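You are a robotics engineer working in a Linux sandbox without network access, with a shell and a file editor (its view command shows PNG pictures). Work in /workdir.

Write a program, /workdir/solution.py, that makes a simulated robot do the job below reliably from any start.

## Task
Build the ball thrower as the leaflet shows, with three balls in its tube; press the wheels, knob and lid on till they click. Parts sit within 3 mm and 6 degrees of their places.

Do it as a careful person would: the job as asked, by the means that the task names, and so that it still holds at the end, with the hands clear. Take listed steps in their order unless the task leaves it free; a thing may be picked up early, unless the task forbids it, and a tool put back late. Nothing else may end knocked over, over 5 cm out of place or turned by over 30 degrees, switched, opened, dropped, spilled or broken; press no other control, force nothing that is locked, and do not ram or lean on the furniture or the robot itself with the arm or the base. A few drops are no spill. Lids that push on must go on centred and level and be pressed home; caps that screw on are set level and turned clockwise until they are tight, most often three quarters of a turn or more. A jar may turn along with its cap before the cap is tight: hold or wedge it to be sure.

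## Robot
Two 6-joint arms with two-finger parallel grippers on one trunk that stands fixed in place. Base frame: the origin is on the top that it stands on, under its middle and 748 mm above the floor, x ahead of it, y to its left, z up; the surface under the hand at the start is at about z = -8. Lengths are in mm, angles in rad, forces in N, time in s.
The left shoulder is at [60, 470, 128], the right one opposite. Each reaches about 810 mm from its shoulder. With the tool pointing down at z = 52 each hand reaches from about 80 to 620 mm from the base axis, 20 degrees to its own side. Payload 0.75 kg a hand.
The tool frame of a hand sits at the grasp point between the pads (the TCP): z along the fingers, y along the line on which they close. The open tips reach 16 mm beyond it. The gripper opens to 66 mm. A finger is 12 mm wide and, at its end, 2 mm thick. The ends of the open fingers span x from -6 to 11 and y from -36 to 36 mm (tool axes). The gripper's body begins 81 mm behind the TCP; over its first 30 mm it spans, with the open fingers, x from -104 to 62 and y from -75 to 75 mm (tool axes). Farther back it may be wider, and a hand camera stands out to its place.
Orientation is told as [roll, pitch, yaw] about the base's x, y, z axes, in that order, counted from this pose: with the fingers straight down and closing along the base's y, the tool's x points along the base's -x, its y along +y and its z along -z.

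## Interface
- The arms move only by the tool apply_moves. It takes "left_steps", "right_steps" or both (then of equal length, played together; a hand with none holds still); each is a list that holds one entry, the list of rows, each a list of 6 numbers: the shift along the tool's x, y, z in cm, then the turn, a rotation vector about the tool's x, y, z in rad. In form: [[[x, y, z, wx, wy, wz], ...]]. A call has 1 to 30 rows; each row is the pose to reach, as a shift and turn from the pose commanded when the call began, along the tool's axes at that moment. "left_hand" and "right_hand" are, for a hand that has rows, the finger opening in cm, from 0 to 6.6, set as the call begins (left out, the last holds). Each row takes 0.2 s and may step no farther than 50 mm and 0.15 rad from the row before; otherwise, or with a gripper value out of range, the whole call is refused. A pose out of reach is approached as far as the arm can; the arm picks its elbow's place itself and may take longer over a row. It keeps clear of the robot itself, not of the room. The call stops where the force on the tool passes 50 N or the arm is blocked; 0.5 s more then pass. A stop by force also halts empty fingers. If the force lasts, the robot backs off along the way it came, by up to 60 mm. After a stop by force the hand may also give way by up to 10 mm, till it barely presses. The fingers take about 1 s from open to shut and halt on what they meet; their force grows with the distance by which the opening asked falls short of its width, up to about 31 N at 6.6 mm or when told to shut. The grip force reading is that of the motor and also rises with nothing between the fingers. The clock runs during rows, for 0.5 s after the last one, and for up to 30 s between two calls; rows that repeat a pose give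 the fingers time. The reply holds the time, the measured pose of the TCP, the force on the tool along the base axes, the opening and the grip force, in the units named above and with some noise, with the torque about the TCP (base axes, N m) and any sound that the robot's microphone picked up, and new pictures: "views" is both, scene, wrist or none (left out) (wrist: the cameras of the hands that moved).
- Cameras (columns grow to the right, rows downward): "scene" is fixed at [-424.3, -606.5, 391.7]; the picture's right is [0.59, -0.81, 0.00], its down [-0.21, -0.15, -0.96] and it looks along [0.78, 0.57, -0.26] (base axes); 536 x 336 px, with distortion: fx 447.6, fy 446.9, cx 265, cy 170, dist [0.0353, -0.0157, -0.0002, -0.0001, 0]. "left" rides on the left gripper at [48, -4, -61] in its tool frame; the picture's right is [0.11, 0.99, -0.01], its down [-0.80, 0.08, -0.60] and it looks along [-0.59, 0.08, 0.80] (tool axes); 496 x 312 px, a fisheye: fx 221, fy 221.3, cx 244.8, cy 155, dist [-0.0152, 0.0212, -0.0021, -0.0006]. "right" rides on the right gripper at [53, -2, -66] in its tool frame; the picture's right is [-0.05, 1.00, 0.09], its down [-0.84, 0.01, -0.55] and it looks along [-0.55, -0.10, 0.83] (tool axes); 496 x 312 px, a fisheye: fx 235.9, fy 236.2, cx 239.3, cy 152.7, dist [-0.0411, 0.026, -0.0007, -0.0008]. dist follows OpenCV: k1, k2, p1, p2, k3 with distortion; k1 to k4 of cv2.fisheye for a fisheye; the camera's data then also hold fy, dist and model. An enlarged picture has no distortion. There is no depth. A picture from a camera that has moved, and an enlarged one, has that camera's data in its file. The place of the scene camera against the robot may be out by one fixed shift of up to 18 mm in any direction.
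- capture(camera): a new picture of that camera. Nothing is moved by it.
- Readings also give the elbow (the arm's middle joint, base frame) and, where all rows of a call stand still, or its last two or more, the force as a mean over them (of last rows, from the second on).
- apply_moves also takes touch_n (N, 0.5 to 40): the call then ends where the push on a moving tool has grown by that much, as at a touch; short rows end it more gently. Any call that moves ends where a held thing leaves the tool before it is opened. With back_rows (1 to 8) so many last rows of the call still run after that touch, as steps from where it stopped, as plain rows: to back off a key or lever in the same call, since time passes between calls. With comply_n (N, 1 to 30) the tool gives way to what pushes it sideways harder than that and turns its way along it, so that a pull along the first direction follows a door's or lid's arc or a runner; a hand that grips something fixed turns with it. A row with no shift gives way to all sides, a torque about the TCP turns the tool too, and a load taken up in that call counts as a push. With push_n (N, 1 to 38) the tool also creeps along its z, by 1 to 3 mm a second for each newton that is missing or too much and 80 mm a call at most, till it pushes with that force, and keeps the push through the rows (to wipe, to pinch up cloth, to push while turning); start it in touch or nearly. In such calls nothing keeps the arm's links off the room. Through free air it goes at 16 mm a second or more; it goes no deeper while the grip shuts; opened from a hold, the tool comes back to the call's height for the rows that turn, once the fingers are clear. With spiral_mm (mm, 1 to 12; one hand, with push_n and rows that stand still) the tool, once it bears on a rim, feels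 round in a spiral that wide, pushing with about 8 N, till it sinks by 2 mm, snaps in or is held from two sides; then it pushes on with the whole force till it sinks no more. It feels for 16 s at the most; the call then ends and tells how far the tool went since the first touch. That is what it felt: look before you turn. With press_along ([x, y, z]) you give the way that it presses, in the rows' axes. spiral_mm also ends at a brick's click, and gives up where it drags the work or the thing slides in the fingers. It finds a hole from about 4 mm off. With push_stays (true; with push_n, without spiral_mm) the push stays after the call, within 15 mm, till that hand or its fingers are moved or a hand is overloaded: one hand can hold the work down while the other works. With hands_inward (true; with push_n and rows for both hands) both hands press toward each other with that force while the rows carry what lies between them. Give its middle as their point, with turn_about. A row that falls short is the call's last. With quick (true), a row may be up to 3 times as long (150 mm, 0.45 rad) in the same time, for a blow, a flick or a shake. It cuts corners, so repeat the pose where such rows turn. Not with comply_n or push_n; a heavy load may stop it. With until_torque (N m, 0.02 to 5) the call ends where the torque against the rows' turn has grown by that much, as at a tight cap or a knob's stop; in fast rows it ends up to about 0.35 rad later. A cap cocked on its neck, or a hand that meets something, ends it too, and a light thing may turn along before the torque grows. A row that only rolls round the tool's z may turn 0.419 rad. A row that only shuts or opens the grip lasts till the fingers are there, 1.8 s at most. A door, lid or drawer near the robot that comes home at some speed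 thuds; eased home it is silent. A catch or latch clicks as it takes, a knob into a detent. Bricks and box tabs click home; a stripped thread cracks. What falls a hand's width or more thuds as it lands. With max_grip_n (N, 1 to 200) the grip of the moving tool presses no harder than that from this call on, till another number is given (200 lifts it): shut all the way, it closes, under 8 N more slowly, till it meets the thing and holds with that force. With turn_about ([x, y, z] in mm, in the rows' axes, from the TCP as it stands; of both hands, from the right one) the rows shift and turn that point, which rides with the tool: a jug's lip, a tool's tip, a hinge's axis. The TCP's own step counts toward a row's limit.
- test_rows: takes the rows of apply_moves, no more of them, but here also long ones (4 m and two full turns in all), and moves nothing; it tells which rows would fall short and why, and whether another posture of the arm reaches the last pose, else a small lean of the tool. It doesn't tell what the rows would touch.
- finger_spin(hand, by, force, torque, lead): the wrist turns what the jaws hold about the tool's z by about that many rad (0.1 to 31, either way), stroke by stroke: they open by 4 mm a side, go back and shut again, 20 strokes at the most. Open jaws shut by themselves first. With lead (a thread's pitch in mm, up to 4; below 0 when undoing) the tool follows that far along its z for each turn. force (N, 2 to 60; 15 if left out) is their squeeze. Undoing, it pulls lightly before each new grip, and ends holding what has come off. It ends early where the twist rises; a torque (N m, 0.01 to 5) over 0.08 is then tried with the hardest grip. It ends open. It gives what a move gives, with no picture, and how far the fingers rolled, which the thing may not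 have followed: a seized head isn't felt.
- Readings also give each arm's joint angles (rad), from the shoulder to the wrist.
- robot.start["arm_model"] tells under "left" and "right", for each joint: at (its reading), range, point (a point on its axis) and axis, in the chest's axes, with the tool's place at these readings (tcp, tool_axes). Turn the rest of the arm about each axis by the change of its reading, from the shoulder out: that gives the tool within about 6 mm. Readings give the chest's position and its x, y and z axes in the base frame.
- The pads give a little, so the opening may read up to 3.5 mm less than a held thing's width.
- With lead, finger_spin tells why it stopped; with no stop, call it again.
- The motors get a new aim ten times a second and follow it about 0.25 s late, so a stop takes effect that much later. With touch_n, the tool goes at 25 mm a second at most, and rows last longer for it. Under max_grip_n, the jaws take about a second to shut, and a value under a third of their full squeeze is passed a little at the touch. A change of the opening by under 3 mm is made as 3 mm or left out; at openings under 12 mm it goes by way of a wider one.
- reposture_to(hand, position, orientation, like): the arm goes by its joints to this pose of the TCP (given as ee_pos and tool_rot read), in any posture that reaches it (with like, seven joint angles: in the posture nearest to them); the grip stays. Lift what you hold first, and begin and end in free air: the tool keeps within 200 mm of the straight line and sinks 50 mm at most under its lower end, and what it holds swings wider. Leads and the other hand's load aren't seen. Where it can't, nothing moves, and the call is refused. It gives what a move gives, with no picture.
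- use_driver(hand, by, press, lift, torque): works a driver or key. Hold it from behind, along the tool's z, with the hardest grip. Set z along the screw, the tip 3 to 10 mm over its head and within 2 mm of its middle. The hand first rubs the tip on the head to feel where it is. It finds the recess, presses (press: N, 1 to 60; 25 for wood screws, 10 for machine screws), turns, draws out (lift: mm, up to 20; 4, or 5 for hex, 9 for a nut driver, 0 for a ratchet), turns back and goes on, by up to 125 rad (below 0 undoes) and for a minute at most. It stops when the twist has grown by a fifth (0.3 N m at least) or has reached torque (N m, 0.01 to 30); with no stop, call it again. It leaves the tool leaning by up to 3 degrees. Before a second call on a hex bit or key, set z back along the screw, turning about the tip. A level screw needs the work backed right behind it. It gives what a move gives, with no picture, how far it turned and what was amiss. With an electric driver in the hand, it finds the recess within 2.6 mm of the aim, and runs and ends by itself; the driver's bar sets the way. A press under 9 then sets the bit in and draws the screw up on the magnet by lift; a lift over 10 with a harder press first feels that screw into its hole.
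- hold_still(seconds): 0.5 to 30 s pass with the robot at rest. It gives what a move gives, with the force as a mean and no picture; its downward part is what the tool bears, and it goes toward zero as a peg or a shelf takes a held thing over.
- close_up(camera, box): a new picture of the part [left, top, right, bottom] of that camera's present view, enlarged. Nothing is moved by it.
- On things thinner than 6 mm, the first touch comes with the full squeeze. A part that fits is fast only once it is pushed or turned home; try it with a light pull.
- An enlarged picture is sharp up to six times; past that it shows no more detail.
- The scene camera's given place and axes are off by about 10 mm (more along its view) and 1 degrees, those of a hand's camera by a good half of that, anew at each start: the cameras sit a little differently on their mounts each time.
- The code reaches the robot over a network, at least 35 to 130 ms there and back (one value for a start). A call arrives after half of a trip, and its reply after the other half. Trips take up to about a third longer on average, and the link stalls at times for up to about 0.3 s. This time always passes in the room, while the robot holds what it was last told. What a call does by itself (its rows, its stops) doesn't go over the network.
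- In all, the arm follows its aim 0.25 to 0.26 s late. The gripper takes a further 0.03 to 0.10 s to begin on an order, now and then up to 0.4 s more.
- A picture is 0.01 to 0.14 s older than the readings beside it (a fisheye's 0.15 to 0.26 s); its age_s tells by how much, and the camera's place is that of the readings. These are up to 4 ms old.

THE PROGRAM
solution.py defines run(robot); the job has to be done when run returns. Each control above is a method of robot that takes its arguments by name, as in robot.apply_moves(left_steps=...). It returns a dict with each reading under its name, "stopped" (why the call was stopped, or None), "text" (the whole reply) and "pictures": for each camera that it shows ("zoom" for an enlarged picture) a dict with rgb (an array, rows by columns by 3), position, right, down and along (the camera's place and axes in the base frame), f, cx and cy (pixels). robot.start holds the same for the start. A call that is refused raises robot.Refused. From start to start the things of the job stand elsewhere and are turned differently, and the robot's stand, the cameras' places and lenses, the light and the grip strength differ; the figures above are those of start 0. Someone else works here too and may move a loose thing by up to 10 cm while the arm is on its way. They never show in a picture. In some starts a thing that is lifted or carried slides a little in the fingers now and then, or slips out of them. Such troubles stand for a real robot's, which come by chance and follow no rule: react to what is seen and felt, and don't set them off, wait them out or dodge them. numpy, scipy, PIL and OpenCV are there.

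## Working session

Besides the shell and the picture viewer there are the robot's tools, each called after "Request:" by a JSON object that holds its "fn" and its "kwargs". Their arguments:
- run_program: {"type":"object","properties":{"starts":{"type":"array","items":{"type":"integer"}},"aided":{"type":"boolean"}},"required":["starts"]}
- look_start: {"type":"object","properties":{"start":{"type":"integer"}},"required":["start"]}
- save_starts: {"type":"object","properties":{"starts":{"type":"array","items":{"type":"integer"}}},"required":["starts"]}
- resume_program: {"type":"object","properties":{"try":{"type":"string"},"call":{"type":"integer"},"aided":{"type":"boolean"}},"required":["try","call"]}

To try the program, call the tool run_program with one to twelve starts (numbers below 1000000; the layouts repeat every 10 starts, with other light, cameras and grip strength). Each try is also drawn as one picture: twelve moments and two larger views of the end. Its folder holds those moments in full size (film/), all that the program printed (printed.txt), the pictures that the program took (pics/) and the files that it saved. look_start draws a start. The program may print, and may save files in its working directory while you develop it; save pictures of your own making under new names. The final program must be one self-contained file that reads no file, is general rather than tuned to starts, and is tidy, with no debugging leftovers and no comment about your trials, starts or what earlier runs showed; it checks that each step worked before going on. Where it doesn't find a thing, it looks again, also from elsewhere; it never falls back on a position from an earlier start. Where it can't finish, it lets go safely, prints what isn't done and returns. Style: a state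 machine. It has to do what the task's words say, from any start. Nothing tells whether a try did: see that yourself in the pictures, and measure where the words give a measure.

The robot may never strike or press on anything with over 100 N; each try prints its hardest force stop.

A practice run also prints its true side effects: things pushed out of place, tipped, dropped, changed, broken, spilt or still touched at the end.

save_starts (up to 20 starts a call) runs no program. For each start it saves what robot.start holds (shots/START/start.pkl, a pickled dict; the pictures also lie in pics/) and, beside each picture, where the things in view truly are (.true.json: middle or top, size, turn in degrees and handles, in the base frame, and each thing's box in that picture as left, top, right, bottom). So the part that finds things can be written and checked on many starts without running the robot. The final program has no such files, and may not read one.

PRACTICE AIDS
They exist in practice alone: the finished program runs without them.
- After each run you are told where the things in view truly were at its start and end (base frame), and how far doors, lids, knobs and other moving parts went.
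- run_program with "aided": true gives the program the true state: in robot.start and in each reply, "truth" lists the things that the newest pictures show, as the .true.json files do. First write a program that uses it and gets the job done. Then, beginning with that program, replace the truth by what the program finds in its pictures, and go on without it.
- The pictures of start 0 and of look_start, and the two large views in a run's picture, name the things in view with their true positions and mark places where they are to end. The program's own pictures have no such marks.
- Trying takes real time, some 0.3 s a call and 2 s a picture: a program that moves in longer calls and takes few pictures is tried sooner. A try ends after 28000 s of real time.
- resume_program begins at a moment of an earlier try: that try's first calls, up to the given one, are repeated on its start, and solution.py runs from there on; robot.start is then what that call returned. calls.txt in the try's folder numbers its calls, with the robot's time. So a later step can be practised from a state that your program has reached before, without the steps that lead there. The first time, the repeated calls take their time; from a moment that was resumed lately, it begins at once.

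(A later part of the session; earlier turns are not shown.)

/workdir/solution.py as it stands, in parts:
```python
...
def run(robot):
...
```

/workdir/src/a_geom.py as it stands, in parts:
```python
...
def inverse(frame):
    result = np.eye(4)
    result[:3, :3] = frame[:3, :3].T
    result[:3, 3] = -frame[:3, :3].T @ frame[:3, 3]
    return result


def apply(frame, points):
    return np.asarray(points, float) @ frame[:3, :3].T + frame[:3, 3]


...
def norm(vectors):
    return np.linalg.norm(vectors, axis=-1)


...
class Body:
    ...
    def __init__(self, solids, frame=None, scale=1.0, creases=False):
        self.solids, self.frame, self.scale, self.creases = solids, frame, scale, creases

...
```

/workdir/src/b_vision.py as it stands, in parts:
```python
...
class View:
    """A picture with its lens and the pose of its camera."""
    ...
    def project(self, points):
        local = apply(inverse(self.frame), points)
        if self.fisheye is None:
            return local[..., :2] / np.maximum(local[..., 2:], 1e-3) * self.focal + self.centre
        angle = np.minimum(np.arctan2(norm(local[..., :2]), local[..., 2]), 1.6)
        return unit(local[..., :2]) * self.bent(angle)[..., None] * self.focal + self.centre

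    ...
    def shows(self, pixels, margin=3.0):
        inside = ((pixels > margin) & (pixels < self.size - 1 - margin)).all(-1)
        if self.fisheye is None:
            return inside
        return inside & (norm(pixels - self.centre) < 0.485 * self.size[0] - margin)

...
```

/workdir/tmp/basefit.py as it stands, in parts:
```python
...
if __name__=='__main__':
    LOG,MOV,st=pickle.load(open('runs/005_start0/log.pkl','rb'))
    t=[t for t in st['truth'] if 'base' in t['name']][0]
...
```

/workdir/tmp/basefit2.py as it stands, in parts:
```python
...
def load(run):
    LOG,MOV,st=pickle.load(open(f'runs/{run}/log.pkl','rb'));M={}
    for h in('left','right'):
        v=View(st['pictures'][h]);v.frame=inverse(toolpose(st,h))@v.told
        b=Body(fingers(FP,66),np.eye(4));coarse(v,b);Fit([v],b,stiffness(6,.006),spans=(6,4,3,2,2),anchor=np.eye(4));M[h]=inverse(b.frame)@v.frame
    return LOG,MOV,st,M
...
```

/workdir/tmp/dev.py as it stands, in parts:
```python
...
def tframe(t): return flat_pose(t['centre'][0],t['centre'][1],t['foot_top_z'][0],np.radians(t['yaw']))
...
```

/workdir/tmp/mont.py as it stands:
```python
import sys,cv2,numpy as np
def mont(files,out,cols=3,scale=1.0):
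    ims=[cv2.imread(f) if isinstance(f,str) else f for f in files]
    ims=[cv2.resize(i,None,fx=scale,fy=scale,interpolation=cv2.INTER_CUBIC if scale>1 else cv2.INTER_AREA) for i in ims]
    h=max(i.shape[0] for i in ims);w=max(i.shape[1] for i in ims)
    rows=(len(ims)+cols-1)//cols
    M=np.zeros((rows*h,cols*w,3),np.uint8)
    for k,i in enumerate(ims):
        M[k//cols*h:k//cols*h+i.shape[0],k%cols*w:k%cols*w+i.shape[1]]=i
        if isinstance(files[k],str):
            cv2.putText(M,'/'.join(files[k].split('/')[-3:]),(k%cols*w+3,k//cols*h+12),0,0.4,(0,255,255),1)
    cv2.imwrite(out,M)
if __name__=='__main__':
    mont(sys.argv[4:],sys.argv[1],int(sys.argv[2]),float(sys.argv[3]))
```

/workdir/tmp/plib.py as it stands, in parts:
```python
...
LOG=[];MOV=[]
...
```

```bash
cd /workdir && cat src/b_vision.py src/c_kit.py src/d_kin.py
```

```text
# ---------------------------------------------------------------- pictures and edge fitting

class View:
    """A picture with its lens and the pose of its camera."""

    def __init__(self, picture, frame=None):
        self.rgb = np.asarray(picture["rgb"], np.float32)
        self.smooth = cv2.GaussianBlur(self.rgb, (0, 0), 0.7)
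        self.focal = np.array([picture["f"], picture.get("fy", picture["f"])], float)
        self.fisheye = np.asarray(picture["dist"], float) if picture.get("model") == "fisheye" else None
        self.centre = np.array([picture["cx"], picture["cy"]], float) - (0.0 if self.fisheye is None else 0.5)
        self.size = np.array(self.rgb.shape[1::-1])
        self.told = np.eye(4)
        left, _, right = np.linalg.svd(np.array([picture["right"], picture["down"], picture["along"]], float).T)
        self.told[:3, :3], self.told[:3, 3] = left @ right, picture["position"]
        self.frame = self.told if frame is None else frame

    @property
    def eye(self):
        return self.frame[:3, 3]

    def bent(self, angle):
        return angle * (1 + sum(k * angle ** (2 * n + 2) for n, k in enumerate(self.fisheye)))

    def project(self, points):
        local = apply(inverse(self.frame), points)
        if self.fisheye is None:
            return local[..., :2] / np.maximum(local[..., 2:], 1e-3) * self.focal + self.centre
        angle = np.minimum(np.arctan2(norm(local[..., :2]), local[..., 2]), 1.6)
        return unit(local[..., :2]) * self.bent(angle)[..., None] * self.focal + self.centre

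    def rays(self, pixels):
        flat = (np.asarray(pixels, float) - self.centre) / self.focal
        if self.fisheye is None:
            angle = np.arctan(norm(flat))
        else:
            angle = norm(flat)
            for _ in range(6):
                angle = angle - (self.bent(angle) - norm(flat))
        local = np.concatenate([unit(flat) * np.sin(angle)[..., None], np.cos(angle)[..., None]], -1)
        return local @ self.frame[:3, :3].T

    def shows(self, pixels, margin=3.0):
        inside = ((pixels > margin) & (pixels < self.size - 1 - margin)).all(-1)
        if self.fisheye is None:
            return inside
        return inside & (norm(pixels - self.centre) < 0.485 * self.size[0] - margin)

    def colours(self, pixels):
        grid = np.atleast_3d(pixels[None] if pixels.ndim == 2 else pixels).astype(np.float32)
        found = cv2.remap(self.smooth, grid, None, cv2.INTER_LINEAR, borderMode=cv2.BORDER_REPLICATE)
        return found.reshape(pixels.shape[:-1] + (3,))


class Outline:
    """Points on the edges of a body that a view should show, with the change of colour expected across each."""

    def __init__(self, view, body, others=(), density=5.0):
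        self.view = view
        eye = view.eye
        spacing = density * max(norm(eye - body.frame[:3, 3]), 60) / view.focal[0] / body.scale
        edges = [solid.edges(body.local(eye), spacing) for solid in body.solids]
        local, ways = (np.vstack(column) for column in zip(*edges))
        points = body.world(local)
        pixels = view.project(points)
        index = np.flatnonzero(view.shows(pixels))
        points, pixels, ways = points[index], pixels[index], ways[index] @ body.frame[:3, :3].T
        aside = np.cross(ways, unit(points - eye))
        end_on = norm(aside) < 0.2
        aside = unit(aside) * 0.1
        rays = unit(np.r_[points + aside, points - aside] - eye)
        depth, paint, normal, owner = (np.array(np.split(found, 2)) for found in cast([body, *others], eye, rays))
        seen = (depth.min(0) > norm(points - eye) - 1.5) & (owner == 0).any(0) & ~end_on
        seen &= np.abs(depth - norm(points - eye)).min(0) < 1.5
        change = PALETTE[paint[0]] - PALETTE[paint[1]]
        faint = norm(change) < 40
        crease = ((normal[0] * normal[1]).sum(1) < 0.8) | (np.abs(depth[0] - depth[1]) > 4)
        shaded = ((paint == PAINT["white"]) & (normal[..., 2] < 0.5)).any(0) & (paint == PAINT["table"]).any(0)
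        seen &= ~faint | (crease & body.creases)
        along = unit(view.project(points + ways * 0.1) - pixels)
        across = along[:, ::-1] * (1, -1)
        across *= np.sign(((view.project(points + aside) - pixels) * across).sum(1))[:, None]
        self.index, self.local, self.across = index[seen], local[index[seen]], across[seen]
        self.change, self.either = unit(change[seen]), (faint | shaded)[seen]
        self.paint = paint[:, seen]

    def search(self, pixels, span):
        """Shift across each point to the picture's edge, and that edge's strength."""
        if not len(pixels):
            return np.zeros(0), np.zeros(0)
        steps = np.arange(-span - 2, span + 3.0)
        line = pixels[:, None] + self.across[:, None] * steps[:, None]
        along = (self.across[:, ::-1] * (1, -1))[:, None]
        profile = sum(self.view.colours(line + along * side) for side in (-1.3, 0, 1.3)) / 3
        slope = (profile[:, 2:] - profile[:, :-2]) / 2
        response = np.where(self.either[:, None], norm(slope), np.einsum("nsc,nc->ns", slope, self.change))
        before, here, after = response[:, :-2], response[:, 1:-1], response[:, 2:]
        peaks = np.where((here >= before) & (here > after) & self.view.shows(line[:, 2:-2], 1.0), here, 0)
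        best = (np.sqrt(np.maximum(peaks, 0)) / (1 + (steps[2:-2] / span) ** 2)).argmax(1)
        row = np.arange(len(pixels))
        a, b, c = before[row, best], here[row, best], after[row, best]
        shift = steps[2:-2][best] + np.clip(0.5 * (a - c) / np.minimum(a - 2 * b + c, -1e-6), -0.5, 0.5)
        return shift, np.maximum(peaks[row, best], 0)


def stiffness(shift, angle):
    """Information matrix of a pose that is known to these tolerances."""
    return np.diag(1 / np.r_[np.broadcast_to(shift, 3), np.broadcast_to(angle, 3)] ** 2)


class Fit:
    """Moves a body so that its edges lie on those of the pictures, held to its first pose by a prior."""

    def __init__(self, views, body, prior, others=(), spans=(10, 5, 3, 2), density=5.0, anchor=None):
        anchor = body.frame if anchor is None else anchor
        self.information, self.share, self.count, self.scatter = np.zeros((6, 6)), 0.0, 0, 9.0
        for span in spans:
            outlines = [Outline(view, body, others, density) for view in views]
            if sum(len(outline.local) for outline in outlines) < 8:
                break
            for _ in range(2):
                self.improve(outlines, body, prior, anchor, span)
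        self.frame = body.frame

    def improve(self, outlines, body, prior, anchor, span):
        rows, shifts, strengths = [], [], []
        for outline in outlines:
            points = body.world(outline.local)
            pixels = outline.view.project(points)
            moved = outline.view.project(points[:, None] + 0.01 * np.eye(3)) - pixels[:, None]
            slope = np.einsum("nkc,nc->nk", moved, outline.across) / 0.01
            rows.append(np.c_[slope, np.cross(points - body.frame[:3, 3], slope)])
            shift, strength = outline.search(pixels, span)
            shifts.append(shift)
            strengths.append(strength)
        rows, shifts, strengths = np.vstack(rows), np.concatenate(shifts), np.concatenate(strengths)
        trust = np.clip((strengths - 1.0) / 6.0, 0, 1)
        crowding = 1 / (1 + len(rows) / 150)
        step, width = np.zeros(6), max(0.7, 0.35 * span)
        for tolerance in (2 * width, width, width, width):
            weight = trust * crowding / (1 + ((shifts - rows @ step) / tolerance) ** 2) ** 2 / (0.7 * width) ** 2
            self.information = rows.T @ (rows * weight[:, None])
            step = np.linalg.solve(self.information + prior, rows.T @ (weight * shifts) + prior @ gap(anchor, body.frame))
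        body.frame = nudged(body.frame, step)
        miss = np.abs(shifts - rows @ step)
        good = (miss < 1.2) & (strengths > 2.0)
        self.share, self.count = good.mean(), int(good.sum())
        self.scatter = np.sqrt(np.mean(miss[good] ** 2)) if good.any() else 9.0


# ---------------------------------------------------------------- the kit, at the scale of a 40 mm ball

DECK = 30.0


def base_solids():
    signs = list(itertools.product((-1, 1), repeat=2))
    plate = Hull([(sx * (128.3 + r * np.cos(a)), sy * (93.2 + r * np.sin(a)), z) for sx, sy in signs
                  for a in (0, np.pi / 4, np.pi / 2) for z, r in ((2.4, 3), (5.5, 6.1), (26.9, 6.1), (DECK, 3))], "blue")
    outlet = Hull([(x, 20.9 * np.cos(a), 83.7 + 20.9 * np.sin(a)) for a in np.arange(20) * np.pi / 10
                   for x in (-58, -56.7)], "black")
    solids = [plate, outlet, box(-88, 0, 62, 62, 25, 108, "blue", 3.1), collar(-88, 0, 25.6, 108, 125, 4.35),
              Lathe([(22.8, 108, "mirror"), (22.8, 108.3, "mirror"), (0, 108.3)], -88, 0),
              box(-75, 66, 60, 28, 29, 30.3, "brown"),
              Lathe([(6.8, DECK, "steel"), (6.8, 33.5, "steel"), (3, 33.5, "steel"), (3, 44.6, "steel"), (0, 44.6)], -20, -68)]
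    solids += fence(10, 0, 121, 35.1, DECK, 38.1, 3.2) + fence(100.7, 0, 35.6, 41, DECK, 38.4, 3.2)
    solids += fence(-90, -70, 49, 28.9, DECK, 39.7, 3.2)
    for side in (-1, 1):
        solids += fence(40, side * 87, 31, 9, DECK, 40.4, 3.2) + [collar(40, side * 47, 17.8, DECK, 47.2, 3.65)]
    return solids


def finger_tips(opening):
    """The front part of both fingers in the tool's frame, as exactly as the camera sees it."""
    sections = ((16, (-3.2, 6.86), (0.5, 2.13)), (-30, (-18.68, 16.44), (4.47, 21.04)))
    return [Hull([(x, side * (opening / 2 + y), z) for z, xs, ys in sections for x in xs for y in ys], "finger")
            for side in (-1, 1)]


def finger_covers(opening):
    """Both fingers whole, a little too large: what they hide is never matched."""
    sections = ((17, (-5, 8), (-0.5, 3.5)), (-30, (-21, 18), (3, 22)), (-50, (-28, 24), (4, 24)), (-75, (-25, 25), (5, 23)))
    return [Hull([(x, side * (opening / 2 + y), z) for z, xs, ys in sections for x in xs for y in ys], "finger")
            for side in (-1, 1)]


# ---------------------------------------------------------------- kinematics and calibration

JOINTS = [0, 1, 3, 4, 5, 6]


def read_pose(reply, hand):
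    roll, pitch, yaw = reply[hand + "_tool_rot"]
    frame = pose(reply[hand + "_ee_pos"])
    frame[:3, :3] = turn((0, 0, yaw)) @ turn((0, pitch, 0)) @ turn((roll, 0, 0)) @ np.diag([-1.0, 1.0, -1.0])
    return frame


def tool_pose(position, yaw, lean=0.0):
    """The tool pointing down, its camera behind it as seen along yaw, its tips leaning ahead."""
    return pose(position, (0, 0, yaw)) @ pose(vector=(0, np.pi - lean, 0))


class Chain:
    """One arm's geometry, with the errors of its joint readings and the true place of its camera."""

    def __init__(self, start, hand):
        model = start["arm_model"][hand]
        points = np.array(model["point"] + [model["tcp"]]) + np.round(start["chest position"])
        self.shoulder = points[1]
        self.upper, self.fore, self.wrist = norm(points[[3, 5, 7]] - points[[1, 3, 5]])
        zero = (self.angles(read_pose(start, hand)) - np.array(start[hand + "_joint angles"])[JOINTS]) * (0, 1, 1, 0, 1, 0)
        self.low, self.high = np.array(model["range"])[JOINTS].T + zero
        self.low[2] = 0.2
        self.offsets = np.zeros(6)
        self.mount = inverse(read_pose(start, hand)) @ View(start["pictures"][hand]).told

    def frames(self, angles):
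        frame, found = pose(self.shoulder), []
        for angle, axis, length in zip(angles, (2, 1, 1, 2, 1, 2), (0, self.upper, self.fore, 0, 0, self.wrist)):
            found.append((frame[:3, 3], frame[:3, axis]))
            frame = frame @ pose(vector=np.eye(3)[axis] * angle)
            frame[:3, 3] += frame[:3, 2] * length
        return frame, found

    def tool(self, angles):
        return self.frames(angles)[0]

    def jacobian(self, angles, point):
        origins, axes = (np.array(column) for column in zip(*self.frames(angles)[1]))
        return np.r_[np.cross(axes, point - origins).T, axes.T]

    def angles(self, tool):
        """Joint angles for one pose or a stack of poses; beyond reach the elbow comes out straight."""
        wrist = tool[..., :3, 3] - tool[..., :3, 2] * self.wrist - self.shoulder
        swing = np.arctan2(wrist[..., 1], wrist[..., 0])
        bend = np.arccos(np.clip((norm(wrist) ** 2 - self.upper ** 2 - self.fore ** 2) / (2 * self.upper * self.fore), -1, 1))
        lift = (np.arctan2(norm(wrist[..., :2]), wrist[..., 2])
                - np.arctan2(self.fore * np.sin(bend), self.upper + self.fore * np.cos(bend)))
        level = np.stack([-np.sin(swing), np.cos(swing), 0 * swing], -1)
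        along = np.stack([np.sin(lift + bend) * np.cos(swing), np.sin(lift + bend) * np.sin(swing), np.cos(lift + bend)], -1)
        rest = np.stack([np.cross(level, along), level, along], -2) @ tool[..., :3, :3]
        return np.stack([swing, lift, bend, np.arctan2(rest[..., 1, 2], rest[..., 0, 2]),
                         np.arccos(np.clip(rest[..., 2, 2], -1, 1)), np.arctan2(rest[..., 2, 1], -rest[..., 2, 0])], -1)

    def readings(self, tool):
        return self.angles(tool) - self.offsets

    def leeway(self, tool):
        """How far, in rad, a true pose keeps from the joints' limits and from a straight wrist."""
        angles = self.readings(tool)
        return np.minimum(np.minimum(angles - self.low, self.high - angles).min(-1), angles[..., 4] - 0.25)

    def find_camera(self, picture, opening):
        """Places the camera on the hand by where the fingers appear in its picture."""
        view = View(picture, self.mount)
        fingers = Body(finger_tips(opening), np.eye(4))
        outline = Outline(view, fingers, density=10)
        grid = np.arange(-20, 21, 2.0)
        shifts = np.array(list(itertools.product(grid, grid[3:-3], grid)))
        pixels = view.project(outline.local + shifts[:, None])
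        outward = 4 * outline.across * np.sign(outline.change[:, :1])
        contrast = np.log((view.colours(pixels + outward).max(-1) + 15) / (view.colours(pixels - outward).max(-1) + 15))
        fingers.frame = pose(shifts[contrast.clip(-0.7, 0.7).mean(1).argmax()])
        fit = Fit([view], fingers, stiffness(7, 0.006), spans=(6, 4, 3, 2, 2), anchor=np.eye(4))
        if fit.share > 0.5:
            self.mount = inverse(fingers.frame) @ self.mount
        return fit.share > 0.5


class Sighting:
    """The base's pose in one camera's frame, per unit of its scale."""

    def __init__(self, chain, angles, view, base, fit):
        self.chain, self.angles = chain, angles
        self.relative = inverse(view.frame) @ base.frame
        self.relative[:3, 3] /= base.scale
        spread = np.linalg.inv(fit.information + stiffness(100, 1)) + np.linalg.inv(stiffness(0.5, 0.003))
        self.weight = np.linalg.inv(spread)


def calibrate(chains, sightings, base):
    """Fits joint errors, camera mounts and the base's place and scale to all sightings; gives each one's misfit."""
    tolerance = np.r_[[0.025, 0.015, 0.015, 0.05, 0.03, 0.05, 1.0, 0.7, 1.5, 0.005, 0.005, 0.005] * len(chains),
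                      200, 200, 200, 1, 0.3]
    total = np.zeros(len(tolerance))
    for attempt in range(8):
        matrix, pull, misfits = np.diag(tolerance ** -2), -total / tolerance ** 2, []
        for sighting in sightings:
            chain, first = sighting.chain, 12 * chains.index(sighting.chain)
            tool = chain.tool(sighting.angles + chain.offsets)
            camera = tool @ chain.mount
            seen = camera @ sighting.relative
            lever = seen[:3, 3] - camera[:3, 3]
            seen[:3, 3] = camera[:3, 3] + lever * base.scale
            rows = np.zeros((6, len(tolerance)))
            rows[:, first:first + 6] = chain.jacobian(sighting.angles + chain.offsets, seen[:3, 3])
            rows[:3, first + 6:first + 9] = rows[3:, first + 9:first + 12] = tool[:3, :3]
            rows[:3, first + 9:first + 12] = np.cross(tool[:3, :3].T, lever * base.scale).T
            rows[[0, 1, 2, 5], [-5, -4, -3, -2]] = -1
            rows[:3, -1] = lever
            error = gap(base.frame, seen)
            misfits.append(np.sqrt(error @ sighting.weight @ error / 6))
            weight = sighting.weight / (1 + (misfits[-1] / max(2.0, 100 / 3 ** attempt)) ** 2)
            matrix, pull = matrix + rows.T @ weight @ rows, pull + rows.T @ weight @ error
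        step = np.linalg.solve(matrix, pull)
        total += step
        for chain, own in zip(chains, step[:-5].reshape(-1, 12)):
            chain.offsets, chain.mount = chain.offsets + own[:6], nudged(chain.mount, own[6:])
        base.frame, base.scale = nudged(base.frame, np.r_[step[-5:-2], 0, 0, step[-2]]), base.scale + step[-1]
    return np.array(misfits)
```

```bash
cd /workdir && cat tmp/dev.py tmp/partfit.py tmp/plib.py; cat solution.py | head -150
```

```text
import os
os.environ['OMP_NUM_THREADS']='1';os.environ['OPENBLAS_NUM_THREADS']='1'
import glob,sys,pickle,time,json,os
sys.path.insert(0,'/workdir/tmp')
from mont import mont
for _f in sorted(glob.glob('/workdir/src/[a-y]_*.py')): exec(compile(open(_f).read(),_f,'exec'))
np.set_printoptions(precision=2,suppress=True,linewidth=200)
def draw(view,bodies,others=(),z=2,density=3,crop=None):
    im=cv2.resize(np.clip(view.rgb,0,255).astype(np.uint8)[:,:,::-1],None,fx=z,fy=z,interpolation=cv2.INTER_CUBIC)
    allp=[]
    for b in bodies:
        o=Outline(view,b,[x for x in list(bodies)+list(others) if x is not b],density)
        P=(view.project(b.world(o.local))+.5)*z-.5;allp.append(P)
        for p,e in zip(P,o.either):
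            cv2.circle(im,(int(p[0]*16),int(p[1]*16)),12,(255,0,255) if e else (0,255,255),-1,cv2.LINE_AA,4)
    if crop and len(allp[0]):
        P=allp[0];c=(P.min(0)+P.max(0))/2;h=max((P.max(0)-P.min(0)).max()/2+10*z,40)
        im=cv2.resize(cv2.getRectSubPix(im,(int(2*h),int(2*h)),tuple(map(float,c))),(crop,crop),interpolation=cv2.INTER_AREA)
    return im
def tframe(t): return flat_pose(t['centre'][0],t['centre'][1],t['foot_top_z'][0],np.radians(t['yaw']))
from scipy.spatial.transform import Rotation as Ro
def toolpose(r,h):
    T=np.eye(4);T[:3,:3]=Ro.from_euler('xyz',r[h+'_tool_rot']).as_matrix()@np.diag([-1,1,-1.]);T[:3,3]=r[h+'_ee_pos'];return T
def paramfit(build,P,items,free,spans,sig=3.,verbose=True,density=5):
    """items: dicts with views, body, prior, anchor, others, arg"""
    P=dict(P);P0=dict(P)
    for span in spans:
        n=len(free);H=np.eye(n)/sig**2;g=np.array([(P0[k]-P[k])/sig**2 for k in free]);back=[];cache={};allr=[]
        for it in items:
            arg=it.get('arg',())
            if arg not in cache: cache[arg]=(build(P,*arg),[build({**P,k:P[k]+1e-6} ,*arg) for k in free])
            S,SP=cache[arg];b=it['body'];b.solids=S;A=[];B=[];sh=[];st=[]
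            for vi,v in enumerate(it['views']):
                o=Outline(v,b,it['others'][vi] if 'others' in it else (),density)
                if len(o.local)<5: continue
                sp=density*max(norm(v.eye-b.frame[:3,3]),60)/v.focal[0]/b.scale;le=b.local(v.eye)
                pts=b.world(o.local);px=v.project(pts)
                slope=np.einsum('nkc,nc->nk',v.project(pts[:,None]+.01*np.eye(3))-px[:,None],o.across)/.01
                E0=[s.edges(le,sp)[0] for s in S];cols=[]
                for Sp in SP:
                    E=[]
                    for s0,s,e0 in zip(S,Sp,E0):
                        same=all(np.array_equal(getattr(s,a,0),getattr(s0,a,0)) for a in('corners','rings','origin','radius'))
                        e=e0 if same else s.edges(le,sp)[0]
                        E.append(e if e.shape==e0.shape else e0)
                    d=(np.vstack(E)[o.index]-o.local)/1e-6;d[norm(d)>50]=0
                    cols.append(((d*b.scale@b.frame[:3,:3].T)*slope).sum(1))
                A.append(np.c_[slope,np.cross(pts-b.frame[:3,3],slope)]);B.append(np.array(cols).T);s_,t_=o.search(px,span);sh.append(s_);st.append(t_)
            if not A: continue
            A=np.vstack(A);B=np.vstack(B);sh=np.concatenate(sh);st=np.concatenate(st)
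            w=np.clip((st-1)/6,0,1)/(1+(sh/max(.8,.5*span))**2)**2/max(1,.3*span)**2;allr.append(sh[st>3])
            Haa=A.T@(A*w[:,None])+it['prior'];Hab=A.T@(B*w[:,None]);ga=A.T@(w*sh)+it['prior']@gap(it['anchor'],b.frame)
            Hi=np.linalg.inv(Haa);H+=B.T@(B*w[:,None])-Hab.T@Hi@Hab;g+=B.T@(w*sh)-Hab.T@Hi@ga;back.append((b,Hi,Hab,ga))
        d=np.linalg.solve(H,g)
        for k,x in zip(free,d): P[k]+=x
        for b,Hi,Hab,ga in back: b.frame=nudged(b.frame,Hi@(ga-Hab@d))
        allr=np.concatenate(allr)
        if verbose: print(span,'med',np.median(np.abs(allr)).round(3),'in1',(np.abs(allr)<1).mean().round(3),flush=True)
    sd=np.sqrt(np.diag(np.linalg.inv(H)))
    print(', '.join(f'{k}={P[k]:.2f}'+(f'(±{s:.1f})' if s>.15 else '') for k,s in zip(free,sd)))
    for it in items: it['body'].solids=build(P,*it.get('arg',()))
    return P
from dev import *
CAL=pickle.load(open('tmp/cal.pkl','rb'))
def motor(P): return [Lathe([(P['r'],P['z0'],'steel'),(P['r'],P['b0'],'black'),(P['r'],P['b1'],'steel'),(P['r'],P['h']-1.5,'steel'),(P['r']-1.5,P['h'],'steel'),(P['rb'],P['h'],'brass'),(P['rb'],P['hb'],'brass'),(P['rs'],P['hb'],'steel'),(P['rs'],P['top']-1,'steel'),(P['rs']-1,P['top'],'steel'),(0,P['top'])])]
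def wheel(P): return [Lathe([(28-P['c'],0,'green'),(28,P['c'],'green'),(28,18-P['c'],'green'),(28-P['c'],18,'green'),(P['rw'],P['hw'],'white'),(P['rh'],P['hw'],'green'),(P['rk'],P['hk'],'black'),(0,P['hk'])])]
def knob(P): return [Lathe([(P['r'],P['z0'],'white'),(P['r'],P['h']-P['c'],'white'),(P['r']-P['c2'],P['h'],'white'),(0,P['h'])])]
def lid(P): return [Lathe([(P['r'],0,'blue'),(P['r'],P['h']-P['c'],'blue'),(P['r']-P['c'],P['h'],'blue'),(0,P['h'])])]
def tube(P): return [Lathe([(P['r'],0,'glass'),(P['r'],P['a0'],'blue'),(P['r'],P['a1'],'glass'),(P['r'],P['b0'],'blue'),(P['r'],P['b1'],'glass'),(P['r'],130)])]
def pack(P): return [box(0,0,P['l'],P['w'],0,P['h'],'black',P['c']),Hull([(sx*(P['l']/2+.2-a),sy*(P['w']/2+.2-b),z) for sx in(-1,1) for sy in(-1,1) for a,b in((0,P['c']),(P['c'],0)) for z in(P['y0'],P['y1'])],'yellow')]
def ramp(P): return [Hull([(x,y*P['w']/2,z) for y in(-1,1) for x,z in((-P['l']/2,0),(P['l']/2,0),(P['l']/2,P['h']),(P['l']/2-P['f'],P['h2']),(-P['l']/2,P['h0']))],'orange')]
def guard(P): return [box(0,0,P['w'],P['l'],P['h']-P['t'],P['h'],'red',P['c'])]+[box(0,s*P['y'],P['lw'],P['lt'],0,P['h']-P['t']+1,'red',P['c']) for s in(-1,1)]
def chute(P): return [Hull([(e*P['l']/2,y,z) for e in(-1,1) for y,z in((0,0),(s*P['w']/2,0),(s*P['w']/2,P['h']+e*P['sl']),(0,P['v']+e*P['sl2']))],'white') for s in(-1,1)]
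M=dict(motor=(motor,dict(r=17,z0=.5,b0=15,b1=30,h=40,rb=7.5,hb=43,rs=3.5,top=60),1),wheel=(wheel,dict(c=2,rw=17,hw=18.01,rh=5.5,rk=4.5,hk=17),0),knob=(knob,dict(r=14,z0=0.1,h=20,c=2,c2=2),1),
 lid=(lid,dict(r=28.5,h=18.5,c=1.5),0),tube=(tube,dict(r=24.5,a0=19,a1=21,b0=109,b1=111),0),pack=(pack,dict(l=48,w=28,h=52,c=2,y0=34,y1=40),0),ramp=(ramp,dict(l=32,w=40,h=54,h2=53.9,f=5,h0=35),1),
 guard=(guard,dict(w=30,l=182,h=87,t=8,c=1,y=87,lw=30,lt=8),0),chute=(chute,dict(l=120,w=34,h=39,v=30,sl=0,sl2=0),1))
I={k:{} for k in M}
for run in['006_start1','006_start4','006_start7']:
    LOG,MOV,st=pickle.load(open(f'runs/{run}/log.pkl','rb'));cal=CAL[int(run[-1])];C={h:Chain(st,h) for h in('left','right')}
    for n,r,last in LOG:
        if n[:2]=='zp' and n[2:].split('_')[0] in M:
            k,i,_=n[2:].split('_');t=st['truth'][int(i)];v=View(r['pictures']['zoom']);h=min(C,key=lambda h:norm(v.eye-last[h+'_ee_pos']));c=C[h]
            T=c.tool(c.angles(read_pose(last,h))+cal['off'][h]);v.frame=T@cal['mount'][h]
            it=I[k].setdefault((run,i),dict(views=[],others=[],body=Body(M[k][0](M[k][1]),tframe(t),cal['scale'],M[k][2]),prior=stiffness([8,8,3],[.005,.005,.03]),anchor=tframe(t)))
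            it['views'].append(v);it['others'].append([Body(finger_covers(66),T)])
ims=[];R={}
for k in M:
    items=[]
    for it in I[k].values():
        for v,o in zip(it['views'],it['others']):
            b=Body(it['body'].solids,it['anchor'],it['body'].scale,M[k][2]);f=Fit([v],b,it['prior'],o,(40,25,15,8,5),10)
            if f.count>15: items.append(dict(views=[v],others=[o],body=b,prior=it['prior'],anchor=it['anchor']))
    print(k,len(items),end=': ');R[k]=paramfit(M[k][0],M[k][1],items,list(M[k][1]),(14,10,8,6,4,3,3,2),verbose=False,density=8)
    print('    dz',np.array([gap(it['body'].frame,it['anchor'])[2] for it in items]).round(1))
    ims+=[draw(it['views'][0],[it['body']],it['others'][0],z=1,density=9,crop=330) for it in (items[0],items[len(items)//2])]
mont(ims,'tmp/m.png',6)
import numpy as np, cv2, pickle
from scipy.spatial.transform import Rotation as Ro
np.set_printoptions(precision=3,suppress=True,linewidth=200)
R0=np.diag([-1,1,-1.])
def rot(rpy): return Ro.from_euler('xyz',rpy).as_matrix()@R0
def proj(p,X):
    X=np.atleast_2d(X)
    C=(X-p['position'])@np.array([p['right'],p['down'],p['along']]).T
    if p.get('model')=='fisheye':
        r=np.hypot(C[:,0],C[:,1]);th=np.arctan2(r,C[:,2]);k=p['dist']
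        td=th*(1+k[0]*th**2+k[1]*th**4+k[2]*th**6+k[3]*th**8)
        xy=C[:,:2]*(td/np.maximum(r,1e-9))[:,None]
    else:
        xy=C[:,:2]/C[:,2:]
        if p.get('model')=='radial':
            k=p['dist'];r2=(xy**2).sum(1)[:,None];xy=xy*(1+k[0]*r2+k[1]*r2*r2)
    return xy*[p['f'],p.get('fy',p['f'])]+[p['cx'],p['cy']]
LOG=[];MOV=[]
class Arm:
    def __init__(s,robot,h):
        s.r=robot;s.h=h;s.p=np.array(robot.start[h+'_ee_pos']);s.R=rot(robot.start[h+'_tool_rot'])
        s.last=robot.start
        p=robot.start['pictures'][h];s.cam={k:v for k,v in p.items() if k!='rgb'}
        s.cp=s.R.T@(p['position']-s.p);s.cR=s.R.T@np.array([p['right'],p['down'],p['along']]).T
    def meas(s): return np.array(s.last[s.h+'_ee_pos']),rot(s.last[s.h+'_tool_rot'])
    def camnow(s):
        p,R=s.meas();c=dict(s.cam);c['position']=p+R@s.cp;c['right'],c['down'],c['along']=(R@s.cR).T;return c
    def go(s,p,rpy,hold=1,step=35,**k):
        p=np.array(p,float);R=rot(rpy)
        d=s.R.T@(p-s.p);w=Ro.from_matrix(s.R.T@R).as_rotvec()
        n=int(max(1,np.ceil(np.linalg.norm(d)/step),np.ceil(np.linalg.norm(w)/.14)))
        rows=[list(np.r_[d/10,w]*min(1,(i+1)/n)) for i in range(n+hold)]
        r=s.r.apply_moves(**{s.h+'_steps':[rows]},**k)
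        s.p=p;s.R=R;s.last=r
        MOV.append((s.h,p,R,{k:v for k,v in r.items() if k not in ('pictures','truth')}))
        return r
    def shot(s,name):
        r=s.r.capture(camera=s.h);save(name,r,s.last);return r
    def zoom(s,name,X,rad):
        c=s.camnow();u=proj(c,np.array(X,float))[0];h=rad*c['f']/np.linalg.norm(X-c['position'])
        b=[int(max(0,u[0]-h)),int(max(0,u[1]-h)),int(min(496,u[0]+h)),int(min(312,u[1]+h))]
        try:
            r=s.r.close_up(camera=s.h,box=b);save(name,r,s.last);z=r['pictures']['zoom']
        except s.r.Refused as e: print(name,b,e)
def save(name,r,last=None):
    for c,p in r['pictures'].items():
        cv2.imwrite(f'{name}.png',p['rgb'][:,:,::-1])
    LOG.append((name,r,{k:v for k,v in (last or {}).items() if k!='pictures'}))
def look(A,X,dist,pitch,yaw,off=0.33):
    R=rot([0,pitch,yaw]);d=R@np.array([-np.sin(0.62-off),0,np.cos(0.62-off)])
    p=np.array(X,float)-d*dist-R@A.cp
    A.go(p,[0,pitch,yaw],hold=2)
def things(robot,name): return [t for t in robot.start['truth'] if name in t['name']]
import numpy as np, cv2, pickle
from scipy.spatial.transform import Rotation as Ro
np.set_printoptions(precision=3,suppress=True,linewidth=200)
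R0=np.diag([-1,1,-1.])
def rot(rpy): return Ro.from_euler('xyz',rpy).as_matrix()@R0
def proj(p,X):
    X=np.atleast_2d(X)
    C=(X-p['position'])@np.array([p['right'],p['down'],p['along']]).T
    if p.get('model')=='fisheye':
        r=np.hypot(C[:,0],C[:,1]);th=np.arctan2(r,C[:,2]);k=p['dist']
        td=th*(1+k[0]*th**2+k[1]*th**4+k[2]*th**6+k[3]*th**8)
        xy=C[:,:2]*(td/np.maximum(r,1e-9))[:,None]
    else:
        xy=C[:,:2]/C[:,2:]
        if p.get('model')=='radial':
            k=p['dist'];r2=(xy**2).sum(1)[:,None];xy=xy*(1+k[0]*r2+k[1]*r2*r2)
    return xy*[p['f'],p.get('fy',p['f'])]+[p['cx'],p['cy']]
LOG=[];MOV=[]
class Arm:
    def __init__(s,robot,h):
        s.r=robot;s.h=h;s.p=np.array(robot.start[h+'_ee_pos']);s.R=rot(robot.start[h+'_tool_rot'])
        s.last=robot.start
        p=robot.start['pictures'][h];s.cam={k:v for k,v in p.items() if k!='rgb'}
        s.cp=s.R.T@(p['position']-s.p);s.cR=s.R.T@np.array([p['right'],p['down'],p['along']]).T
    def meas(s): return np.array(s.last[s.h+'_ee_pos']),rot(s.last[s.h+'_tool_rot'])
    def camnow(s):
        p,R=s.meas();c=dict(s.cam);c['position']=p+R@s.cp;c['right'],c['down'],c['along']=(R@s.cR).T;return c
    def go(s,p,rpy,hold=1,step=35,**k):
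        p=np.array(p,float);R=rot(rpy)
        d=s.R.T@(p-s.p);w=Ro.from_matrix(s.R.T@R).as_rotvec()
        n=int(max(1,np.ceil(np.linalg.norm(d)/step),np.ceil(np.linalg.norm(w)/.14)))
        rows=[list(np.r_[d/10,w]*min(1,(i+1)/n)) for i in range(n+hold)]
        r=s.r.apply_moves(**{s.h+'_steps':[rows]},**k)
        s.p=p;s.R=R;s.last=r
        MOV.append((s.h,p,R,{k:v for k,v in r.items() if k not in ('pictures','truth')}))
        return r
    def shot(s,name):
        r=s.r.capture(camera=s.h);save(name,r,s.last);return r
    def zoom(s,name,X,rad):
        c=s.camnow();u=proj(c,np.array(X,float))[0];h=rad*c['f']/np.linalg.norm(X-c['position'])
        b=[int(max(0,u[0]-h)),int(max(0,u[1]-h)),int(min(496,u[0]+h)),int(min(312,u[1]+h))]
        try:
            r=s.r.close_up(camera=s.h,box=b);save(name,r,s.last);z=r['pictures']['zoom']
        except s.r.Refused as e: print(name,b,e)
def save(name,r,last=None):
    for c,p in r['pictures'].items():
        pass
    LOG.append((name,r,{k:v for k,v in (last or {}).items() if k!='pictures'}))
def look(A,X,dist,pitch,yaw,off=0.33):
    R=rot([0,pitch,yaw]);d=R@np.array([-np.sin(0.62-off),0,np.cos(0.62-off)])
    p=np.array(X,float)-d*dist-R@A.cp
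    A.go(p,[0,pitch,yaw],hold=2)
def things(robot,name): return [t for t in robot.start['truth'] if name in t['name']]
def reach(p,R,sg):
    while np.linalg.norm(p-R[:,2]*200-[60,470*sg,128])>575: p[:2]+=(np.array([60,470*sg])-p[:2])*0.03
    return p
def run(robot):
    L=Arm(robot,'left');Rr=Arm(robot,'right')
    print(robot.test_rows(left_steps=[[[0,0,0,0,0,0],[-10,0,0,0,0,0],[-20,0,0,0,0,0],[-30,0,0,0,0,0]]]))
    rng=np.random.default_rng(int(abs(L.p[1])))
    B=np.array(things(robot,'base')[0]['centre']);B[2]=15
    for A,sg in [(L,1),(Rr,-1)]:
        for i,w in enumerate([6.6,4.5,2.5,0.5,6.6]):
            A.go([330,sg*450,250],[0,0.2,0],hold=6,**{A.h+'_hand':w})
            if i<4: A.shot(f'f{A.h}{i}')
    for A,sg in [(L,1),(Rr,-1)]:
        for k,t in enumerate(robot.start['truth']):
            X=np.array(t['centre'])
            if (X[1]-B[1])*sg>0 and t['name'].split()[-1] not in('base','leaflet','ball'):
                for i in range(2):
                    az=np.arctan2(X[1]-470*sg,X[0]-60);pitch=rng.uniform(-.5,.1);yaw=az+rng.uniform(-1.3,1.3)
                    R=rot([0,pitch,yaw]);d=R@np.array([-np.sin(0.3),0,np.cos(0.3)]);p=X-d*270-R@A.cp;p[2]=max(p[2],185);p=reach(p,R,sg)
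                    if np.linalg.norm((p-R[:,2]*200-[60,470*sg,128])[:2])<140 or np.hypot(p[0],p[1])<190 or p[0]>440: continue
                    A.go(p,[0,pitch,yaw],hold=2);n=f"p{t['name'].split()[-1]}_{k}_{i}";A.shot(n);A.zoom('z'+n,X,max(t['size'])*.5+35)
        A.go([280,sg*200,240],[0,0,0])
        for i in range(22):
            X=B+[rng.uniform(-60,40),sg*rng.uniform(-20,110),0]
            dist=rng.uniform(270,370) if i<12 else rng.uniform(330,450);pitch=rng.uniform(-.3,.3) if i<12 else rng.uniform(-.6,-.1);yaw=-sg*(rng.uniform(-.6,1.7) if i<12 else rng.uniform(.7,2))
            R=rot([0,pitch,yaw]);a=.3 if i<12 else .6;d=R@np.array([-np.sin(a),0,np.cos(a)]);p=X-d*dist-R@A.cp
            p[2]=max(p[2],185);rpy=[rng.uniform(-.25,.1)*sg,pitch,yaw];p[0]=np.clip(p[0],170,430)
            A.go(reach(p,rot(rpy),sg),rpy,hold=2);A.shot(f'{A.h}{i:02d}')
        rpy=[0,0,-sg*.8];p=reach(np.array([B[0]-60,B[1]+sg*70,175.]),rot(rpy),sg)-[10,-10*sg,0]
        A.go(p,rpy,hold=2);k=0
        for ax in range(3):
            for s in [1.5]*6+[-1.5]*6:
                p=p.copy();p[ax]+=s;A.go(p,rpy,hold=1);A.shot(f's{A.h}{k:02d}');k+=1
        A.go([280,sg*200,240],[0,0,0]);A.go([330,sg*450,250],[0,0,0])
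    pickle.dump((LOG,MOV,robot.start),open('log.pkl','wb'))
```

```bash
cd /workdir && sed -i 's/self.solids, self.frame, self.scale, self.creases = solids, frame, scale, creases/self.solids, self.frame, self.scale, self.creases = solids, frame, scale, bool(creases)/' src/a_geom.py && time python3 tmp/partfit.py
```

```text
motor 6: r=17.54, z0=-1.48(±1.4), b0=18.41(±1.3), b1=32.78(±1.2), h=37.57(±1.1), rb=7.91, hb=40.66(±1.1), rs=3.86, top=57.89(±1.1)
    dz [-1.6 -1.  -0.4 -2.3  0.2  2.5]
wheel 12: c=1.89, rw=17.01, hw=18.24, rh=5.43, rk=5.43, hk=18.32
    dz [-0.6 -0.4 -1.  -0.7 -0.5 -0.6 -0.6 -0.7  0.7  0.8  1.1  1.1]
knob 6: r=14.11, z0=-0.10(±2.1), h=20.25(±1.9), c=4.23(±0.3), c2=1.64
    dz [-1.1  1.9 -1.7  1.  -0.6  0.6]
lid 6: r=28.52, h=18.06(±1.7), c=1.60(±1.7)
    dz [-0.1 -0.1 -0.5 -0.9  1.2  1.1]
tube 3: r=24.42(±0.2), a0=20.88(±1.7), a1=25.48(±1.7), b0=103.68(±1.3), b1=107.96(±1.3)
    dz [-1.  -1.3  0.3]
pack 4: l=48.02(±0.3), w=27.99(±0.2), h=52.11(±0.4), c=1.99, y0=36.48(±0.4), y1=39.65(±3.0)
    dz [-0.7 -1.   1.1  0.8]
ramp 5: l=32.11(±0.2), w=39.14(±0.2), h=54.51(±0.4), h2=54.05(±0.7), f=3.85(±0.8), h0=30.78(±0.2)
    dz [-3.1 -2.6  1.5  1.   2.8]
guard 3: w=29.60(±0.4), l=181.88(±1.1), h=86.70(±0.8), t=6.75(±1.0), c=1.27(±0.5), y=87.05(±0.5), lw=30.29(±0.8), lt=7.84(±0.2)
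    dz [-1.4 -1.6  1.9]
chute 5: l=120.86(±0.6), w=34.13(±0.2), h=38.49(±0.2), v=31.22(±0.2), sl=0.09, sl2=0.10
    dz [ 0.4  0.4 -0.1 -0.2  1.1]
real	0m3.494s
user	0m3.112s
sys	0m0.347s
```

View /workdir/tmp/m.png

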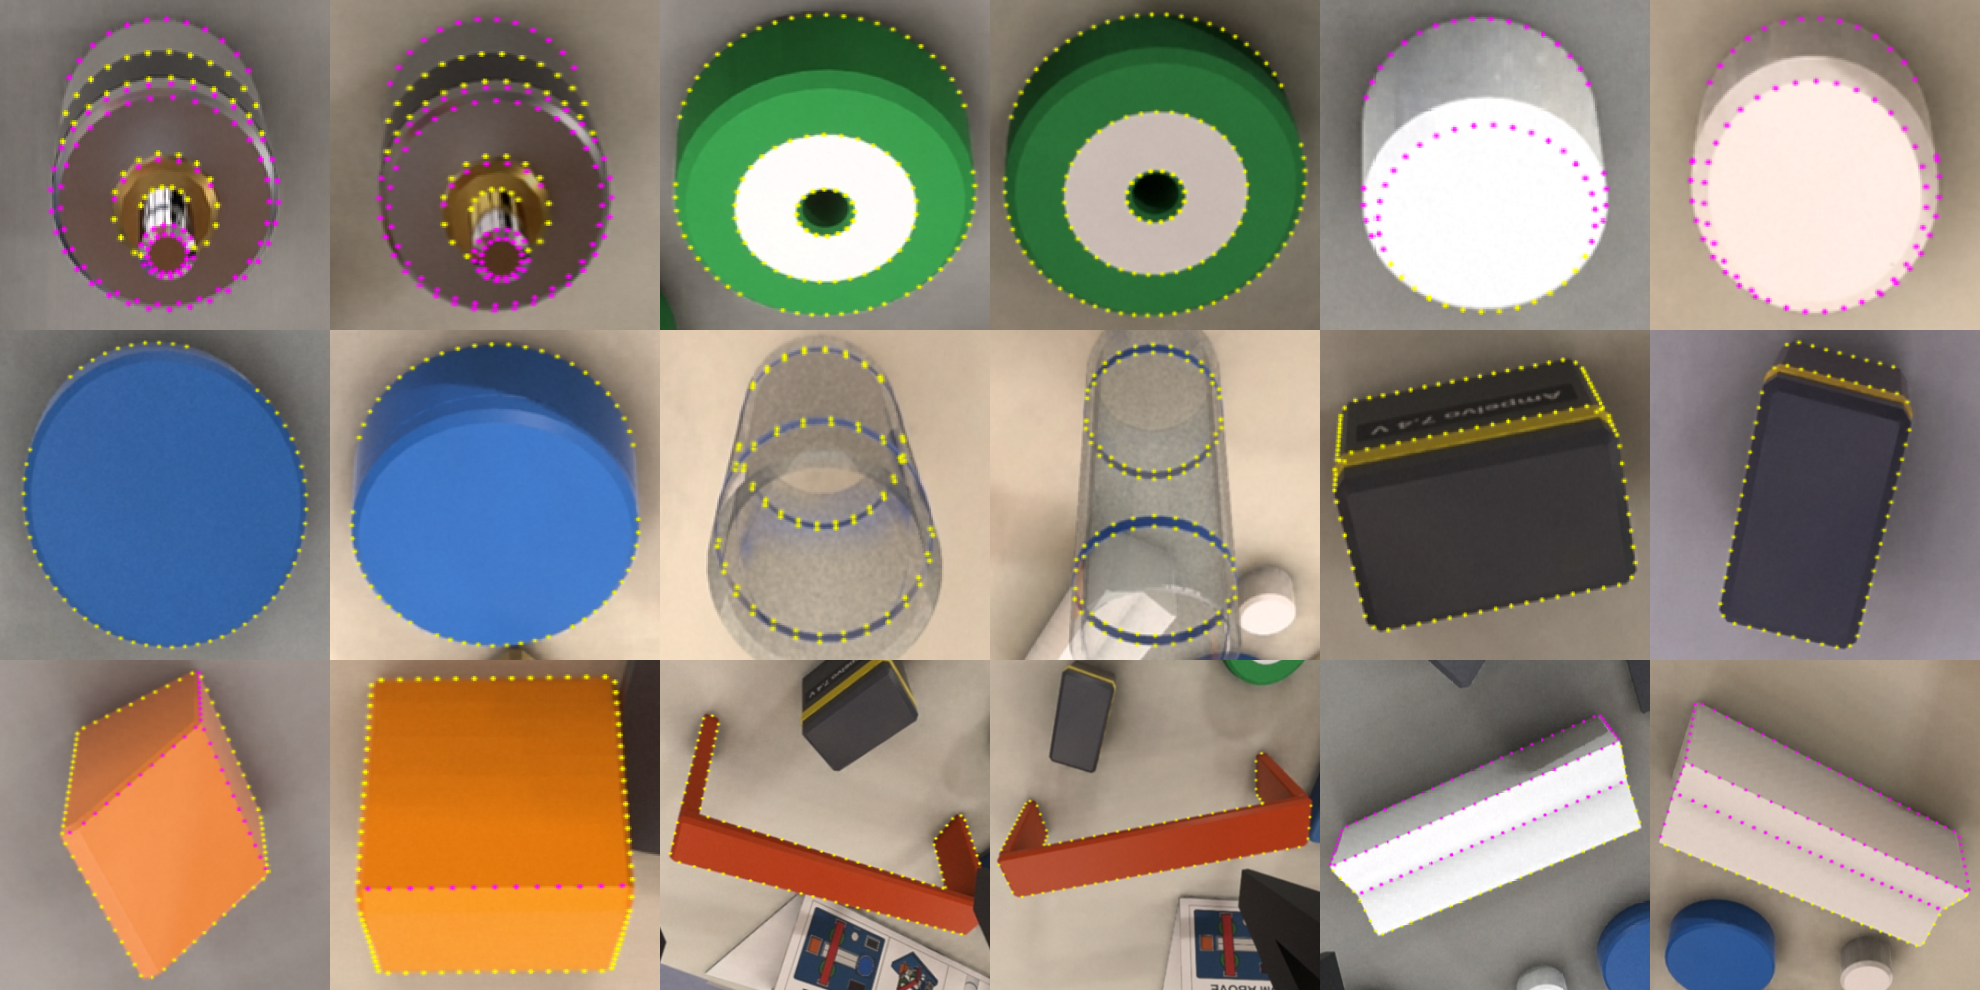

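```bash
cd /workdir && cat > tmp/label.py <<'EOF'
from dev import *
ims=[]
for run in['004_start0','006_start1','006_start4','006_start7']:
    D=pickle.load(open(f'runs/{run}/log.pkl','rb'))
    if isinstance(D,tuple): LOG,MOV,st=D
    else: LOG=D;st=pickle.load(open('runs/005_start0/log.pkl','rb'))[2]
    t=[t for t in st['truth'] if 'pack' in t['name']][0];F=tframe(t)
    cand={1:[],-1:[]}
    for e in LOG:
        n,r=e[0],e[1]
        for c,p in r['pictures'].items():
            if c=='scene': continue
            v=View(p);le=apply(inverse(F),v.eye);px=v.project(np.array(t['centre'],float))
            if v.shows(px,30): cand[int(np.sign(le[1]))].append((abs(le[1])/norm(le)**2*v.focal[0],v,px,norm(le)))
    for s in(1,-1):
        for sc,v,px,d in sorted(cand[s],key=lambda a:-a[0])[:2]:
            h=int(120*v.focal[0]/d)
            im=cv2.resize(cv2.getRectSubPix(v.rgb.astype(np.uint8)[:,:,::-1].copy(),(h,h),tuple(map(float,px))),(240,240),interpolation=cv2.INTER_CUBIC)
            cv2.putText(im,f'{run[-1]} y{s:+d}',(5,20),0,.7,(0,0,255),2);ims.append(im)
mont(ims,'tmp/m.png',6)
print([ (t['name'],t['size']) for t in st['truth']]); print(st['truth'][0],st['truth'][1])
EOF
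python3 tmp/label.py
```

```text
[('thrower base', [272.0, 201.0, 127.0]), ('white ball chute', [121.0, 34.0, 39.0]), ('wheel motor', [34.0, 34.0, 60.0]), ('wheel motor', [34.0, 34.0, 60.0]), ('orange ramp', [32.0, 40.0, 54.0]), ('red wheel guard', [30.0, 183.0, 88.0]), ('battery pack', [48.0, 28.0, 52.0]), ('clear feed tube', [49.0, 49.0, 131.0]), ('yellow practice ball', [40.0, 40.0, 40.0]), ('yellow practice ball', [40.0, 40.0, 40.0]), ('yellow practice ball', [40.0, 40.0, 40.0]), ('green throwing wheel', [56.0, 56.0, 18.0]), ('green throwing wheel', [56.0, 56.0, 18.0]), ('white speed knob', [28.0, 28.0, 20.0]), ('blue tube lid', [57.0, 57.0, 19.0]), ('ball holder', [203.0, 51.0, 13.0])]
{'name': 'thrower base', 'centre': [361.0, 104.0, 63.0], 'size': [272.0, 201.0, 127.0], 'yaw': -90.0, 'tilt': 0, 'foot_top_z': [-1.0, 126.0]} {'name': 'white ball chute', 'centre': [213.0, 352.0, 19.0], 'size': [121.0, 34.0, 39.0], 'yaw': -59.0, 'tilt': 0, 'foot_top_z': [-1.0, 39.0]}
```

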